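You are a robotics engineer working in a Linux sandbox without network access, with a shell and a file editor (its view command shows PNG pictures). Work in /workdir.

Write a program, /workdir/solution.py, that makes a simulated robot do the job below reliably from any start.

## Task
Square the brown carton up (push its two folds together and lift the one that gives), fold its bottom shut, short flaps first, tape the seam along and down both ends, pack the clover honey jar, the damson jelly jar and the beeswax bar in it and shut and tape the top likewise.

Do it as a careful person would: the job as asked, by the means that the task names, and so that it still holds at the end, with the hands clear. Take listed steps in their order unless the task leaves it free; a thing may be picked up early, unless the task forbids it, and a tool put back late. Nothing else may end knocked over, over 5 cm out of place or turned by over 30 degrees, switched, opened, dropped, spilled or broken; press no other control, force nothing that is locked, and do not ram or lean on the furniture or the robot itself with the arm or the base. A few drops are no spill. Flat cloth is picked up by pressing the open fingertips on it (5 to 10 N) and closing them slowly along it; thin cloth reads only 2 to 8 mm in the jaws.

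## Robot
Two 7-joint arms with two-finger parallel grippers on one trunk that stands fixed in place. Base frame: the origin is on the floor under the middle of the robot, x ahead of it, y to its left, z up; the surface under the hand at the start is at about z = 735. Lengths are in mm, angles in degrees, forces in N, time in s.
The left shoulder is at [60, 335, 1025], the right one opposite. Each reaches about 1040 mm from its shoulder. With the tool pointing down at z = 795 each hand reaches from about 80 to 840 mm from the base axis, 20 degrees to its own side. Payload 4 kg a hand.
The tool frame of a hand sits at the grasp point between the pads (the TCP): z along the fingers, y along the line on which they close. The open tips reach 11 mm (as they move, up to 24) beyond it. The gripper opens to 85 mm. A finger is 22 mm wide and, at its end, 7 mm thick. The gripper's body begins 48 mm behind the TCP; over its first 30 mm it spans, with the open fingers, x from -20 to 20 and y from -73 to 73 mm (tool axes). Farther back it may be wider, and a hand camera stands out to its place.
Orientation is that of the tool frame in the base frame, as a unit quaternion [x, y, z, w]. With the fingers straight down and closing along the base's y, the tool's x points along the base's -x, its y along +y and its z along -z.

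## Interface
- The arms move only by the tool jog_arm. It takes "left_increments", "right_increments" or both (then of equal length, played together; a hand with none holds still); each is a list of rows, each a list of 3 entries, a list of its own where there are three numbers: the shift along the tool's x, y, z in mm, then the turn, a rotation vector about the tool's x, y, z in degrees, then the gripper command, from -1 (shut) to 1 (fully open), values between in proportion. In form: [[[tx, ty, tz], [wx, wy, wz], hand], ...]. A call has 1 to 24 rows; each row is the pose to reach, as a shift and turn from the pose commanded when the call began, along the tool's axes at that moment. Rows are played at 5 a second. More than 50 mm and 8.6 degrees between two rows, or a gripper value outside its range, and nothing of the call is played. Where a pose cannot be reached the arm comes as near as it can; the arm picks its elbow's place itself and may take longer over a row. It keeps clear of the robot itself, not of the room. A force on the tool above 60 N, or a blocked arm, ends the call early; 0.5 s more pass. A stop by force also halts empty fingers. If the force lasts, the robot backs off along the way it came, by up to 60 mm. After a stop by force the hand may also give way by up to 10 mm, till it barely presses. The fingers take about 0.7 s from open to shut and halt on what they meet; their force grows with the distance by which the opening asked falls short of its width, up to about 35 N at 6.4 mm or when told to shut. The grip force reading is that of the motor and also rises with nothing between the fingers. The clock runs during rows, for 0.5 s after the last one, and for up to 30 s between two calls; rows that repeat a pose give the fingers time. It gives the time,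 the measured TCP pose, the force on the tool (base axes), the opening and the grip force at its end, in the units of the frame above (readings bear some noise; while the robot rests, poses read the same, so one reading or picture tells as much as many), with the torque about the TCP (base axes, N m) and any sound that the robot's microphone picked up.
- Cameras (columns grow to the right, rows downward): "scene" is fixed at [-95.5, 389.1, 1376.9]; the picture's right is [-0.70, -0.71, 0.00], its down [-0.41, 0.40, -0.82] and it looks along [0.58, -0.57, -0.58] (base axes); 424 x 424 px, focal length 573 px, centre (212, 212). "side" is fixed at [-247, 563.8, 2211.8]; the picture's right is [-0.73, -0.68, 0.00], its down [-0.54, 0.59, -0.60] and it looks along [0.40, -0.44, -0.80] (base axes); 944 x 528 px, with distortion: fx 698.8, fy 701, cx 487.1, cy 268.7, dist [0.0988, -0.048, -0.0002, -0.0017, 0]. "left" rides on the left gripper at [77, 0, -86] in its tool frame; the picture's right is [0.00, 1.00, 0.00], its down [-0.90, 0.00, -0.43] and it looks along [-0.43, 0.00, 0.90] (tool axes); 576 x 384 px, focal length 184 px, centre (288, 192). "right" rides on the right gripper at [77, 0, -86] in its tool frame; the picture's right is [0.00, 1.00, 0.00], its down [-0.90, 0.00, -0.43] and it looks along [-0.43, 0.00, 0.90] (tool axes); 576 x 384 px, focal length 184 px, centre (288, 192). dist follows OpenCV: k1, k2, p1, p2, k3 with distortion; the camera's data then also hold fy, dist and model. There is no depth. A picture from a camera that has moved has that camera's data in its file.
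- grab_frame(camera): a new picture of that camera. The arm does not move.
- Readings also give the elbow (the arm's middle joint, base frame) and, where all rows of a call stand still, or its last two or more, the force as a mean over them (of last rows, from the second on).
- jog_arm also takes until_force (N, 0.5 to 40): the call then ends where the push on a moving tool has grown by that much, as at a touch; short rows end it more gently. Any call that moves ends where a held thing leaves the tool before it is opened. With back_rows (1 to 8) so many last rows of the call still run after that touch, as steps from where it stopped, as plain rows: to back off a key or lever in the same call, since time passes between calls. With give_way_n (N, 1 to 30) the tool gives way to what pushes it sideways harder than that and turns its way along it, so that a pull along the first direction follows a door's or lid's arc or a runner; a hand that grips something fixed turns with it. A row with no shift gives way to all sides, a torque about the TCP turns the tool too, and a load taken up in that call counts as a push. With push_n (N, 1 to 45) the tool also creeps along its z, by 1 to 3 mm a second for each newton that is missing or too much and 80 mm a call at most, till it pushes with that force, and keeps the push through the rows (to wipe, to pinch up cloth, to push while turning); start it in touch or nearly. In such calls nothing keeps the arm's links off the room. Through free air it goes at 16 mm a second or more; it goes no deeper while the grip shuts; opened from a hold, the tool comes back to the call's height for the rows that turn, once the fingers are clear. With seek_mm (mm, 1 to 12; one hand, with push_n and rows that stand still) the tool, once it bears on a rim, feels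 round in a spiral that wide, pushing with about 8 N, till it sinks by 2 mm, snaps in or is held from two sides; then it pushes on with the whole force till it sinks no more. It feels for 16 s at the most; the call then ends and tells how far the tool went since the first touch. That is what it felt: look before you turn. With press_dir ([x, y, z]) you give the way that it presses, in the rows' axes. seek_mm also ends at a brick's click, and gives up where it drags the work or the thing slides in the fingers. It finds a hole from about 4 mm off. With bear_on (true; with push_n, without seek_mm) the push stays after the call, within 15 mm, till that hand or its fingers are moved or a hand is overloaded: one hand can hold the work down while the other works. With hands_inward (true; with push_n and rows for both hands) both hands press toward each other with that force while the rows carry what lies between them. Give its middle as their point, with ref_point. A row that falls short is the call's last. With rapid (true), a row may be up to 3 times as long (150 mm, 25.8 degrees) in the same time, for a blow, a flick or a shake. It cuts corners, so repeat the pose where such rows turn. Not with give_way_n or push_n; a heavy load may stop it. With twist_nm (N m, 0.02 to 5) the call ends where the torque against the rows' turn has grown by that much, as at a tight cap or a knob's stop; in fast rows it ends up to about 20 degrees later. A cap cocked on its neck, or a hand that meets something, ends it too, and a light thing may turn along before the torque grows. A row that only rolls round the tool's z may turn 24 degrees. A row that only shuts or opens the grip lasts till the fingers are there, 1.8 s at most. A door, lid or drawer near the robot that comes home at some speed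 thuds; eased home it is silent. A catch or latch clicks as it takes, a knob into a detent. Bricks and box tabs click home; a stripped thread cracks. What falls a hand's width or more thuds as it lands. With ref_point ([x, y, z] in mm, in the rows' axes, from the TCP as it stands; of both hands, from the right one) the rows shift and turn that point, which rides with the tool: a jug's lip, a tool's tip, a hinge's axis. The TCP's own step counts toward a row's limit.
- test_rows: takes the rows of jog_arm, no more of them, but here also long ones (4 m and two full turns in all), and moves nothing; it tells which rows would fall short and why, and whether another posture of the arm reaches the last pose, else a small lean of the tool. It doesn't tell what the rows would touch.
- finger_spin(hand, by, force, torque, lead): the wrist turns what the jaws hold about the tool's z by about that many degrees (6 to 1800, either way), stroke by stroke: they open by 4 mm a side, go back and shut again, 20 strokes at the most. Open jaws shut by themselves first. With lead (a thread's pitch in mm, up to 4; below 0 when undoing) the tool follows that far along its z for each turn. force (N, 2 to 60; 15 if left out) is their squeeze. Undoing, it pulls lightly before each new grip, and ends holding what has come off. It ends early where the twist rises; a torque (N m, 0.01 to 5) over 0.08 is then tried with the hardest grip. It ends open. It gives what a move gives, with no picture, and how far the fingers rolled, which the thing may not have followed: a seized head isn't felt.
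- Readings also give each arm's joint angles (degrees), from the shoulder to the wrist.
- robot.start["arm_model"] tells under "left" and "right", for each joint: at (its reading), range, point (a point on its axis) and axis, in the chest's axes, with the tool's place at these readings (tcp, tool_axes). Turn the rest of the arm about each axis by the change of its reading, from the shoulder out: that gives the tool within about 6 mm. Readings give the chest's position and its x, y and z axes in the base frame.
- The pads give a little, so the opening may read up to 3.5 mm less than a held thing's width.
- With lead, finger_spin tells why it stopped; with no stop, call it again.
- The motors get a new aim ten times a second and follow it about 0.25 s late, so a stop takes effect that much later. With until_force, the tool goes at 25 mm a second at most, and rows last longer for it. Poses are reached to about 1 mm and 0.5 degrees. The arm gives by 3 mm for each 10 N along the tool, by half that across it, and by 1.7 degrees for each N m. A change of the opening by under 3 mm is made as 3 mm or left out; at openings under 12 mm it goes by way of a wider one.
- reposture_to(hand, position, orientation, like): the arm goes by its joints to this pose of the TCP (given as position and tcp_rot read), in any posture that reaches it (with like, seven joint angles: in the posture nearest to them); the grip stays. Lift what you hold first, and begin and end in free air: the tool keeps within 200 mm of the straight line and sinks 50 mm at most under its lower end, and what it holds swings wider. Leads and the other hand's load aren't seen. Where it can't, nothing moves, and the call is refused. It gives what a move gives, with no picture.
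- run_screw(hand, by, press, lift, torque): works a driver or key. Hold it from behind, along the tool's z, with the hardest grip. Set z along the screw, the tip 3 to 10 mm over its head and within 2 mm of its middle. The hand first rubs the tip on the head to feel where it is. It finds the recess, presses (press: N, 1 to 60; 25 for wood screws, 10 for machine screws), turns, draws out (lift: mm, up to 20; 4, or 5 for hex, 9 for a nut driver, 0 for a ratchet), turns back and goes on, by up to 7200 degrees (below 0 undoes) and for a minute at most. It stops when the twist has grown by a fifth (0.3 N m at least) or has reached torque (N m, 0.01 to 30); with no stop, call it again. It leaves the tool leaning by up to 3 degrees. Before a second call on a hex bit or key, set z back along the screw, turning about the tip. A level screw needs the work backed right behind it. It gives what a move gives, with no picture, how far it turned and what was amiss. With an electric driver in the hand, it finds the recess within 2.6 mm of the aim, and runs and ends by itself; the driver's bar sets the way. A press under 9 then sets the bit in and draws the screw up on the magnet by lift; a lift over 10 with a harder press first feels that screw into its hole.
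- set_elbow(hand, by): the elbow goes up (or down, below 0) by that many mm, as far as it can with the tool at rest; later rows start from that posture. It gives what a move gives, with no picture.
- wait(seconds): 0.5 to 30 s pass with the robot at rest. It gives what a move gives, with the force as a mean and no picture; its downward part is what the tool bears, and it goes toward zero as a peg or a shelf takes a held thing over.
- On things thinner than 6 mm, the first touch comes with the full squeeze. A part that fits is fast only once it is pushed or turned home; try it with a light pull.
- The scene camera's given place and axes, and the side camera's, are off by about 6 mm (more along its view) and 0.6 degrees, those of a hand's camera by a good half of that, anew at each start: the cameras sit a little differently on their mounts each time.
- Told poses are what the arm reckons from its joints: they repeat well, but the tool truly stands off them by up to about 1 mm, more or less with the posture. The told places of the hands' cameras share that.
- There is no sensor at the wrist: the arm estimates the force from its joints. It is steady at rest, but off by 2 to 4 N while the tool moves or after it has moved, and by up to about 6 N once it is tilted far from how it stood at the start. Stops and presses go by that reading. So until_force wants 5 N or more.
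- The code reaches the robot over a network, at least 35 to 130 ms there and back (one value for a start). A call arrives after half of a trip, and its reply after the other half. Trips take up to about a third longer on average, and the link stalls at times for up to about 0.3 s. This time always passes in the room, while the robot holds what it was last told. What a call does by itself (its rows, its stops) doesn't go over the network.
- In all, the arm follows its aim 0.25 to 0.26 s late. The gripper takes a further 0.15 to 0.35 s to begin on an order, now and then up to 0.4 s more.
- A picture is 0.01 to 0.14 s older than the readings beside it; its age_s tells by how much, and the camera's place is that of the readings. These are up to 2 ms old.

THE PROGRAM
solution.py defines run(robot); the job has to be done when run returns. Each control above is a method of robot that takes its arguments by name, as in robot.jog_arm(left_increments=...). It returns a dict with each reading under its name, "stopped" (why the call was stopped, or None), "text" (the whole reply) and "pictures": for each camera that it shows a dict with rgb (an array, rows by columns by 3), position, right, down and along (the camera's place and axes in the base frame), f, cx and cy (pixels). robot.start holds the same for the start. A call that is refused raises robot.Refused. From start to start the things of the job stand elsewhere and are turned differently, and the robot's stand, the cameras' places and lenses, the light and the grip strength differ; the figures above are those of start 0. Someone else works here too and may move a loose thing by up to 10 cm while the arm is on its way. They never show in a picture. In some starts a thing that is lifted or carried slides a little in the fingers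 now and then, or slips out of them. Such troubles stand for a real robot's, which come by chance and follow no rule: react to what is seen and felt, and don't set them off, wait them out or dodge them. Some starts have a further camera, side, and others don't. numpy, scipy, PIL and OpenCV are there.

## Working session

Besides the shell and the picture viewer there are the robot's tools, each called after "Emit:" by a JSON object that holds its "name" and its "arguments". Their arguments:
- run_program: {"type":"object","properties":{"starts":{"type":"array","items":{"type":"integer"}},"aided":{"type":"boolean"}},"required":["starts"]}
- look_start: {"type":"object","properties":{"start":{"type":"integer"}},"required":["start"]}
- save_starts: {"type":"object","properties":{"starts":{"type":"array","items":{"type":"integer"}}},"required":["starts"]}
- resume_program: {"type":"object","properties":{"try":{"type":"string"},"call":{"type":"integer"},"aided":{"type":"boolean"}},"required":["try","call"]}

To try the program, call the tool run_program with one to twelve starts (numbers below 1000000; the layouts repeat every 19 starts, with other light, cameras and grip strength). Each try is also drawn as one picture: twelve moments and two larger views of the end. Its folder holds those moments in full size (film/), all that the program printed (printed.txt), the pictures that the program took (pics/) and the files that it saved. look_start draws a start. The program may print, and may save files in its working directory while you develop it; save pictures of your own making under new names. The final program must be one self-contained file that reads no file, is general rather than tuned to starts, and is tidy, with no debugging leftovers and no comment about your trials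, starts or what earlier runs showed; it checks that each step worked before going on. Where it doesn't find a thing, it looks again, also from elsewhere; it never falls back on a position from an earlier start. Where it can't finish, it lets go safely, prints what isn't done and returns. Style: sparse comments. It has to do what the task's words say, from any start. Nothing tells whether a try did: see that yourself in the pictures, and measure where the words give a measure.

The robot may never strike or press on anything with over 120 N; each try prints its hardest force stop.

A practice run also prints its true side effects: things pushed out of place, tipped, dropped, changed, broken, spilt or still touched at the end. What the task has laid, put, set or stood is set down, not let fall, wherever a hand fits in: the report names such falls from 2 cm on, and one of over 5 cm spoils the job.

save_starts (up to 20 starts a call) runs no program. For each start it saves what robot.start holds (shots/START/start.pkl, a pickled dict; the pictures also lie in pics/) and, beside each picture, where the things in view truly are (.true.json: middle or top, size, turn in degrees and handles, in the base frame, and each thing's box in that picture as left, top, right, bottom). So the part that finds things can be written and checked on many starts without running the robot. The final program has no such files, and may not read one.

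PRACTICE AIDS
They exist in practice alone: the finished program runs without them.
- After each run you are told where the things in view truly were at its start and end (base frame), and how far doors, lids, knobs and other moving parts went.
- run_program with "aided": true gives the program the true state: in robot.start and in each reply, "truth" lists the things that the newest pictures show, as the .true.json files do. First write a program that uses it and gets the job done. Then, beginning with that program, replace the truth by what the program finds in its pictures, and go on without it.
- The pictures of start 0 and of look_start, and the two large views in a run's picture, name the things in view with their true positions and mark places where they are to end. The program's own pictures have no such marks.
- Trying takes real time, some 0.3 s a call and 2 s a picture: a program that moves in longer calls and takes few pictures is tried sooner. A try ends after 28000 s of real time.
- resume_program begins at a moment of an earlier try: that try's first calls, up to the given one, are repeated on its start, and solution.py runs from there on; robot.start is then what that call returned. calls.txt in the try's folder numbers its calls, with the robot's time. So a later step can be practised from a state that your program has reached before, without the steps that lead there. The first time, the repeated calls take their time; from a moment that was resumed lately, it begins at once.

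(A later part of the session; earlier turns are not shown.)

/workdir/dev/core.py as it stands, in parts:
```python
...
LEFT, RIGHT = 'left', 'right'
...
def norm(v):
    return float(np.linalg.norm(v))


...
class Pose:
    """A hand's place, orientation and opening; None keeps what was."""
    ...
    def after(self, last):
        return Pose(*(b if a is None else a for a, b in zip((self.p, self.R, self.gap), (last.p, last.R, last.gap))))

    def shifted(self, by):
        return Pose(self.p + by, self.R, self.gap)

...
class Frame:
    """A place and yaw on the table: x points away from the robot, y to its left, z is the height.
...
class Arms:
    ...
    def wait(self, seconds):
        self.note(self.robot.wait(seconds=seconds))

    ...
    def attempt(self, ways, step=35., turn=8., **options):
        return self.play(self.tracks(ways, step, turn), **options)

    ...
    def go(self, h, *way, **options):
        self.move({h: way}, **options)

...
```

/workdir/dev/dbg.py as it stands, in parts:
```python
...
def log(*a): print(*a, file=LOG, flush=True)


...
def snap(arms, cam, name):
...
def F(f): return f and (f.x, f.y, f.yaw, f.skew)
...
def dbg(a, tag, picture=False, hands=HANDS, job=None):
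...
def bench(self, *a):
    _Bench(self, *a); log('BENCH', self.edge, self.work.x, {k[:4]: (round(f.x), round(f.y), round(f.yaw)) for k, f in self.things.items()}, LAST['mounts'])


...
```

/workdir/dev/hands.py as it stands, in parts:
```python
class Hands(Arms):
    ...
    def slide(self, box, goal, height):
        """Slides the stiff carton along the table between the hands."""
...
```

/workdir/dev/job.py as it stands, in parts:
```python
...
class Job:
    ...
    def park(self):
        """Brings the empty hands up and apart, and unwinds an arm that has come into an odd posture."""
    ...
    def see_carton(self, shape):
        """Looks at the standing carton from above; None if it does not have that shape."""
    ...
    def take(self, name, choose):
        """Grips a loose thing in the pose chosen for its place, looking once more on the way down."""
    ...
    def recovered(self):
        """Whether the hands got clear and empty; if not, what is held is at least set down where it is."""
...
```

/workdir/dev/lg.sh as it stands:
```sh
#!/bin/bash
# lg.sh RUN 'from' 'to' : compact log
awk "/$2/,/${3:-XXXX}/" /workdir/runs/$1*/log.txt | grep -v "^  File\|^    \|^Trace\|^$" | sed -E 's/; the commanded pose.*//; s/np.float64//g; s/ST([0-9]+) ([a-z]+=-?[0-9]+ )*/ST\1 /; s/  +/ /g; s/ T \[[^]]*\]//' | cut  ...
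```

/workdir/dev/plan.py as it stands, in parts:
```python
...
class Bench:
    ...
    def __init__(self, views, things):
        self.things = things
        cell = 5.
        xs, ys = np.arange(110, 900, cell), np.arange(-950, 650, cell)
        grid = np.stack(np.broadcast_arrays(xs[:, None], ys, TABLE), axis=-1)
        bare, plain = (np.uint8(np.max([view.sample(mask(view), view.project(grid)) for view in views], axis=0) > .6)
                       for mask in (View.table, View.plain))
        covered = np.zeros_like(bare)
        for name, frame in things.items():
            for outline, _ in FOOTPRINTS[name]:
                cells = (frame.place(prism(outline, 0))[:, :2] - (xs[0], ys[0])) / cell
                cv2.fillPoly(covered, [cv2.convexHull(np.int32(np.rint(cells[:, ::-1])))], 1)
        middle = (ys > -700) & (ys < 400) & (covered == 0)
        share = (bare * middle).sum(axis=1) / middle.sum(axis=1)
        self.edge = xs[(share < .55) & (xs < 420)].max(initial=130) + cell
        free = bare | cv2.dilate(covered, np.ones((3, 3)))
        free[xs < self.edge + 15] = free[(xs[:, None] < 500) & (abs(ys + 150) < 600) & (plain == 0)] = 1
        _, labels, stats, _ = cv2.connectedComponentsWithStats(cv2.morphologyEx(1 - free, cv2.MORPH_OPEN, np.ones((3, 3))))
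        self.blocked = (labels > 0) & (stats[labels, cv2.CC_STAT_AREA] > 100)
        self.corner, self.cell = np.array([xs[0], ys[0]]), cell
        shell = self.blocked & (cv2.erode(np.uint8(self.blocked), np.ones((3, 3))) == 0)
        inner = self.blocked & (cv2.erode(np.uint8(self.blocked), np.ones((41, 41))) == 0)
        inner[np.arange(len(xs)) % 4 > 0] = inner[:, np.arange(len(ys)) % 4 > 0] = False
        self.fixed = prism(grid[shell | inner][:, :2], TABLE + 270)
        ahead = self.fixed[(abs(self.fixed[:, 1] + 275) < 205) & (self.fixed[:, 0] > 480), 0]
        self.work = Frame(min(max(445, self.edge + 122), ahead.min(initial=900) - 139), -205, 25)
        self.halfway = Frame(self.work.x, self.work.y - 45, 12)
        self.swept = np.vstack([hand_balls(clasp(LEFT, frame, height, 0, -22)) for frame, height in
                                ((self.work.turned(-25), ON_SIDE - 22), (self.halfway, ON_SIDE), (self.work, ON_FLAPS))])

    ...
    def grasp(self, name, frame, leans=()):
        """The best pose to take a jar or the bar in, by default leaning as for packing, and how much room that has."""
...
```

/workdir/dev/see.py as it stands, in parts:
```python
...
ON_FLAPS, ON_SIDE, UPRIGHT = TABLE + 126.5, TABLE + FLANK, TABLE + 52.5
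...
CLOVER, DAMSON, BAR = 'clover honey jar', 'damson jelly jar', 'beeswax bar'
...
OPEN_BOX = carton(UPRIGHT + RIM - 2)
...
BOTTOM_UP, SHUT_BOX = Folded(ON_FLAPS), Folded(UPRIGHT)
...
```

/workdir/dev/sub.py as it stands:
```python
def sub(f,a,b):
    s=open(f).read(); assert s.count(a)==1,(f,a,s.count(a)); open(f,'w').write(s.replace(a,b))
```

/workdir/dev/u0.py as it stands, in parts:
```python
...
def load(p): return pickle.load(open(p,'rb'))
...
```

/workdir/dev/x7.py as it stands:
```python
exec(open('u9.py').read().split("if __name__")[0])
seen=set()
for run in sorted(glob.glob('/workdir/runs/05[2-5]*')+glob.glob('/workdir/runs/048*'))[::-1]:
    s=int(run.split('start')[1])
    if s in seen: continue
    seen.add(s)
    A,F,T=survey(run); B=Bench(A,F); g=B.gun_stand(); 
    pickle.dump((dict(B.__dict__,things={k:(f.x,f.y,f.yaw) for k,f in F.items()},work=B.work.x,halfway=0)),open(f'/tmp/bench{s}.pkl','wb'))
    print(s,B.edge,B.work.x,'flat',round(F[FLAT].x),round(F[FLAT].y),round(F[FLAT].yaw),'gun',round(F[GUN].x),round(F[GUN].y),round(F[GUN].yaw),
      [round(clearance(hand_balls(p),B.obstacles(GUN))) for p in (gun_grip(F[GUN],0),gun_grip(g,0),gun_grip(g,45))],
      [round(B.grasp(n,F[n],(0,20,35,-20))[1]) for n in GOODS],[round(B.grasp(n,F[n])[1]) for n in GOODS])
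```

View /workdir/v/a.png

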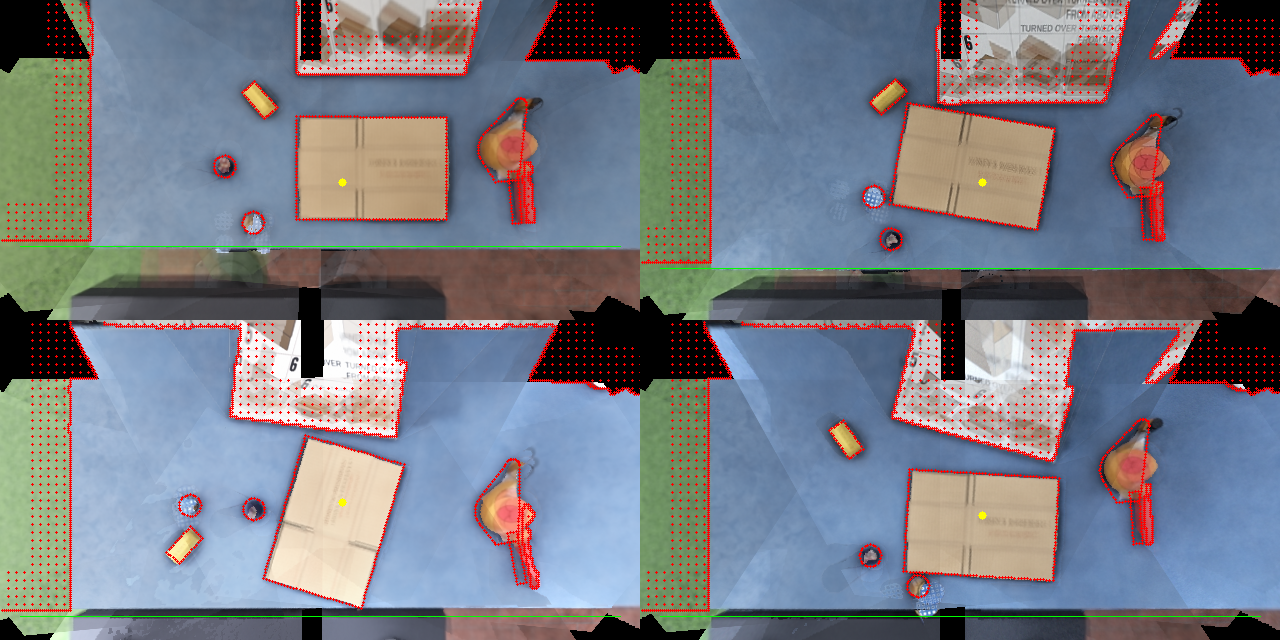

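```bash
cd /workdir/dev; python - <<'EOF'
from sub import sub
sub('plan.py','''        _, labels, stats, _ = cv2.connectedComponentsWithStats(cv2.morphologyEx(1 - free, cv2.MORPH_OPEN, np.ones((3, 3))))
        self.blocked = (labels > 0) & (stats[labels, cv2.CC_STAT_AREA] > 100)
''','''        count, labels = cv2.connectedComponents(cv2.morphologyEx(1 - free, cv2.MORPH_OPEN, np.ones((3, 3))))
        maybe_hidden = cv2.dilate(covered, np.ones((17, 17))) > 0
        self.blocked = (labels > 0) & (np.bincount(labels[~maybe_hidden], minlength=count)[labels] > 80)
''')
EOF
python x7.py; cat core.py see.py plan.py > /tmp/lib.py; ./lg.sh 055_start7 'pack the damson' 'fold the top' | head -30; grep STEP ../runs/055_start7/log.txt
```

```text
8 235.0 445.0 flat 364 -101 14 gun 571 -548 5 [126, 147, 216] [25, 25, 25] [25, 25, 25]
7 230.0 445.0 flat 411 -227 -1 gun 443 -513 5 [74, 169, 168] [25, 25, 25] [25, 25, 25]
5 330.0 452.0 flat 505 -204 6 gun 519 -522 -3 [91, 178, 181] [25, 25, 25] [25, 12, 25]
4 160.0 445.0 flat 365 -251 -2 gun 393 -580 23 [124, 162, 172] [25, 25, 25] [25, 25, 17]
3 235.0 445.0 flat 386 -199 -11 gun 549 -518 3 [86, 142, 176] [25, 25, 25] [25, 25, 4]
18 285.0 445.0 flat 446 -123 27 gun 492 -424 26 [74, 160, 88] [25, 25, 25] [25, 25, 25]
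17 335.0 457.0 flat 607 -143 -5 gun 542 -430 13 [87, 150, 130] [25, 25, 25] [25, 25, 25]
16 230.0 445.0 flat 434 -298 -35 gun 467 -549 22 [24, 87, 94] [25, 25, 17] [25, 25, 17]
13 280.0 445.0 flat 438 -194 -26 gun 531 -539 -14 [83, 160, 164] [25, 25, 25] [25, 25, 25]
11 285.0 445.0 flat 479 -280 0 gun 493 -613 5 [113, 119, 117] [25, 25, 25] [25, 25, 25]
10 235.0 445.0 flat 453 -167 27 gun 513 -471 3 [68, 169, 166] [25, 25, 25] [25, 25, 25]
1 160.0 445.0 flat 390 -6 31 gun 406 -429 19 [172, 109, 73] [25, 25, 25] [25, 25, 25]
2 160.0 411.0 flat 388 -205 -3 gun 492 -567 4 [135, 182, 187] [25, 25, 25] [25, 25, 25]
12 235.0 445.0 flat 371 -70 21 gun 509 -448 24 [115, 110, 41] [25, 25, 24] [25, 25, 15]
0 230.0 445.0 flat 484 -182 -10 gun 454 -595 3 [154, 162, 222] [25, 25, 14] [25, 25, 14]
9 230.0 445.0 flat 431 -313 34 gun 470 -615 -11 [47, 60, 58] [25, 25, 25] [25, 25, 25]
14 160.0 445.0 flat 396 -184 73 gun 388 -609 11 [259, 244, 273] [25, 25, 25] [25, 25, -25]
15 230.0 445.0 flat 400 -210 -21 gun 451 -562 21 [122, 175, 141] [25, 25, 25] [25, 25, 6]
6 280.0 445.0 flat 392 -16 0 gun 562 -499 14 [157, 154, 127] [25, 25, 23] [25, 25, 25]
[STEP pack the damson jelly jar #8] t=623.5 n=280
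 ST39 | box [ 445. -205.5 787. ] 24.2 | brown [515, -173, 787] -66 90 | clover [414, -139, 775] -87 0 | damson [601, 114, 768] 1 0 | beeswax [340, 214, 747] 84 0
 find carton 443.9 -205.6 24.2 sk 0.0 fits 0.95 seen 1.00
[parked] t=628.9 n=284
 l [ 469.6 130.2 1064.5] lag [-0.4 0.2 -0.5] F [-1. 0.3 1.3] 85.1 10 22 -24 78 9 82 56
 r [ 470.5 -469.6 1065.5] lag [0.5 0.4 0.5] F [-0.5 1.2 -2.1] 85.1 -47 22 -41 81 14 82 96
 ST40 | box [ 445. -205.5 787. ] 24.2 | brown [515, -173, 787] -66 90 | clover [414, -139, 775] -87 0 | damson [601, 114, 768] 1 0 | beeswax [340, 214, 747] 84 0 | red [439, -620, 764] 5 0
 find beeswax bar 341.0 215.2 83.3 sk 0.0 fits 1.00 seen 1.00
 find damson jelly jar 600.3 115.2 -1.3 sk -0.0 fits 1.00 seen 1.00
 ST41 | box [ 445. -205.5 787. ] 24.2 | brown [515, -173, 787] -66 90 | clover [414, -139, 775] -87 0 | damson [601, 114, 768] 1 0 | beeswax [340, 214, 747] 84 0 | red [439, -620, 764] 5 0
[again damson jelly jar 0.5 0.92 1.00] t=636.3 n=290
 l [599.6 115. 887.7] lag [-0.7 -0.2 0.7] F [-2. 1.8 1.8] 85.1 -20 46 -38 95 -21 32 87
[gripped] t=646.0 n=293
 l [600.3 115.1 787.5] lag [ 0. -0.1 0.5] F [-5.2 2.8 1.2] 53.6 -20 58 -38 97 -19 21 93
 ST42 | box [ 445. -205.5 787. ] 24.2 | brown [515, -173, 787] -66 90 | clover [414, -139, 775] -87 0 | damson [601, 114, 768] 1 0 | beeswax [340, 214, 747] 84 0 | red [439, -620, 764] 5 0
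 ST43 | box [ 445. -205.5 787. ] 24.2 | brown [515, -173, 787] -66 90 | clover [414, -139, 775] -87 0 | damson [461, -245, 968] 10 0 | beeswax [340, 214, 747] 84 0
[set] t=665.1 n=303
 l [ 474.5 -273.9 794.5] lag [-0.1 0.2 1.5] F [-5.4 1.9 3.4] 53.6 43 55 -14 87 -14 1 32
[parked] t=676.7 n=309
 l [ 469.7 130.4 1065.9] lag [-0.3 0.4 0.9] F [ 0.3 0.4 -1.3] 85.1 10 22 -24 77 9 82 56
 r [ 470.2 -469.6 1065.4] lag [0.2 0.4 0.4] F [ 0. -0.7 -0.9] 85.1 -47 22 -41 81 14 82 96
 ST44 | box [ 445. -205.5 787. ] 24.2 | brown [515, -173, 787] -66 90 | clover [414, -139, 775] -87 0 | damson [475, -276, 775] 10 0 | beeswax [340, 214, 747] 84 0
 find carton 443.9 -205.8 24.2 sk 0.0 fits 0.95 seen 1.00
[STEP pack the beeswax bar #9] t=680.9 n=312
 ST45 | box [ 445. -205.5 787. ] 24.2 | brown [515, -173, 787] -66 90 | clover [414, -139, 775] -87 0 | damson [475, -276, 775] 10 0 | beeswax [340, 214, 747] 84 0
 find carton 443.9 -205.8 24.2 sk 0.0 fits 0.95 seen 1.00
[parked] t=688.0 n=317
 l [ 470.2 129.8 1065.3] lag [ 0.2 -0.2 0.3] F [-0.8 0.6 -0.6] 85.1 10 22 -23 77 9 82 56
 r [ 470. -470.7 1065.3] lag [ 0. -0.7 0.3] F [ 0.7 1.5 -1.4] 85.1 -54 26 -54 81 21 84 90
 ST46 | brown [515, -173, 787] -66 90 | clover [414, -139, 775] -87 0 | damson [475, -276, 775] 10 0 | beeswax [340, 214, 747] 84 0 | red [439, -620, 764] 5 0
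[STEP find the things #0] t=0.0 n=None
[STEP make room #1] t=21.5 n=18
[STEP open the carton #2] t=123.9 n=77
[STEP square it up #3] t=224.2 n=120
[STEP fold the bottom #4] t=269.4 n=135
[STEP tape the bottom #5] t=329.4 n=148
[STEP turn the carton upright #6] t=497.0 n=218
[STEP pack the clover honey jar #7] t=570.8 n=250
[STEP pack the damson jelly jar #8] t=623.5 n=280
[STEP pack the beeswax bar #9] t=680.9 n=312
[STEP fold the top #10] t=734.3 n=343
[STEP tape the top #11] t=790.8 n=362
[STEP put the tape gun back #12] t=954.8 n=432
```

```bash
cd /workdir/dev; python - <<'EOF'
import pickle
for s in range(19):
    try: print(s,pickle.load(open(f'/workdir/shots/{s}/start.pkl','rb'))['left_position'],end='; ')
    except Exception as e: print(s,'none')
EOF
cat > hook.py <<'EOF'


def layout(robot):
    p = np.array(robot.start['left_position'])
    return min(range(19), key=lambda s: norm(p - pickle.load(open(f'/workdir/shots/{s}/start.pkl', 'rb'))['left_position']))


_persist = Job.persist
def persist(self, what, step):
    L = layout(self.robot)
    offs = {7: ((-60, 60, 10), (0, -80, -15), (-65, 65, 8), (20, 60, -12)), 2: ((0, -80, -15), (-60, 60, 10), (0, -80, 12), (-50, 60, 12))}.get(L)
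    k = {'tape the bottom': 0, 'turn the carton upright': 1, 'pack the damson jelly jar': 2, 'tape the top': 3}.get(what)
    if offs and k is not None:
        shape, height = ((BOTTOM_UP, ON_FLAPS), (BOTTOM_UP, ON_FLAPS), (OPEN_BOX, UPRIGHT), (SHUT_BOX, UPRIGHT))[k]
        try:
            b = self.see_carton(shape); b = Frame(b.x, b.y, b.yaw); g = Frame(b.x + offs[k][0], b.y + offs[k][1], b.yaw + offs[k][2])
            self.park(); self.hands.slide(b, g, height); self.park(); self.hands.dbg(f'HOOK slid to {F(g)}', True); snap(self.hands, 'scene', 'hook')
        except Trouble as t:
            log('HOOK trouble', t); self.recovered()
    if L in (1, 5) and what in ('pack the clover honey jar', 'pack the damson jelly jar'):
        name = what[9:]
        _, pose = self.take(name, lambda f: self.bench.grasp(name, f)[0])
        self.hands.go(LEFT, pose.shifted(Z * (200 if name == CLOVER else 100)).after(self.hands.aim[LEFT]).__class__(pose.p + Z * (200 if name == CLOVER else 100)), step=25)
        self.hands.attempt({LEFT: [Pose(gap=85.)] * 6}); self.held = None
        self.hands.wait(3); self.hands.dbg('HOOK dropped'); snap(self.hands, 'scene', 'hook'); self.park()
    return _persist(self, what, step)
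Job.persist = persist
EOF
./mk.sh core.py see.py plan.py hands.py job.py dbg.py hook.py
```

```text
0 [441.4, 126.7, 1079.1]; 1 [461.5, 353.2, 1071.5]; 2 [434.4, 150.3, 1055.2]; 3 [435.0, 149.4, 1053.4]; 4 [449.2, 97.5, 1065.9]; 5 [438.9, 137.5, 1080.1]; 6 [473.3, 332.5, 1028.1]; 7 [424.7, 177.3, 1071.5]; 8 [431.1, 160.1, 1076.3]; 9 [375.9, 16.3, 1054.5]; 10 [512.7, 181.8, 1010.6]; 11 [533.2, 106.5, 1016.4]; 12 [484.7, 320.0, 1058.1]; 13 [504.1, 203.0, 986.8]; 14 [441.5, 128.9, 1043.4]; 15 [519.8, 158.8, 1017.3]; 16 [451.5, 86.2, 1091.4]; 17 [504.3, 203.0, 1012.5]; 18 [479.6, 255.6, 996.9]; 
```

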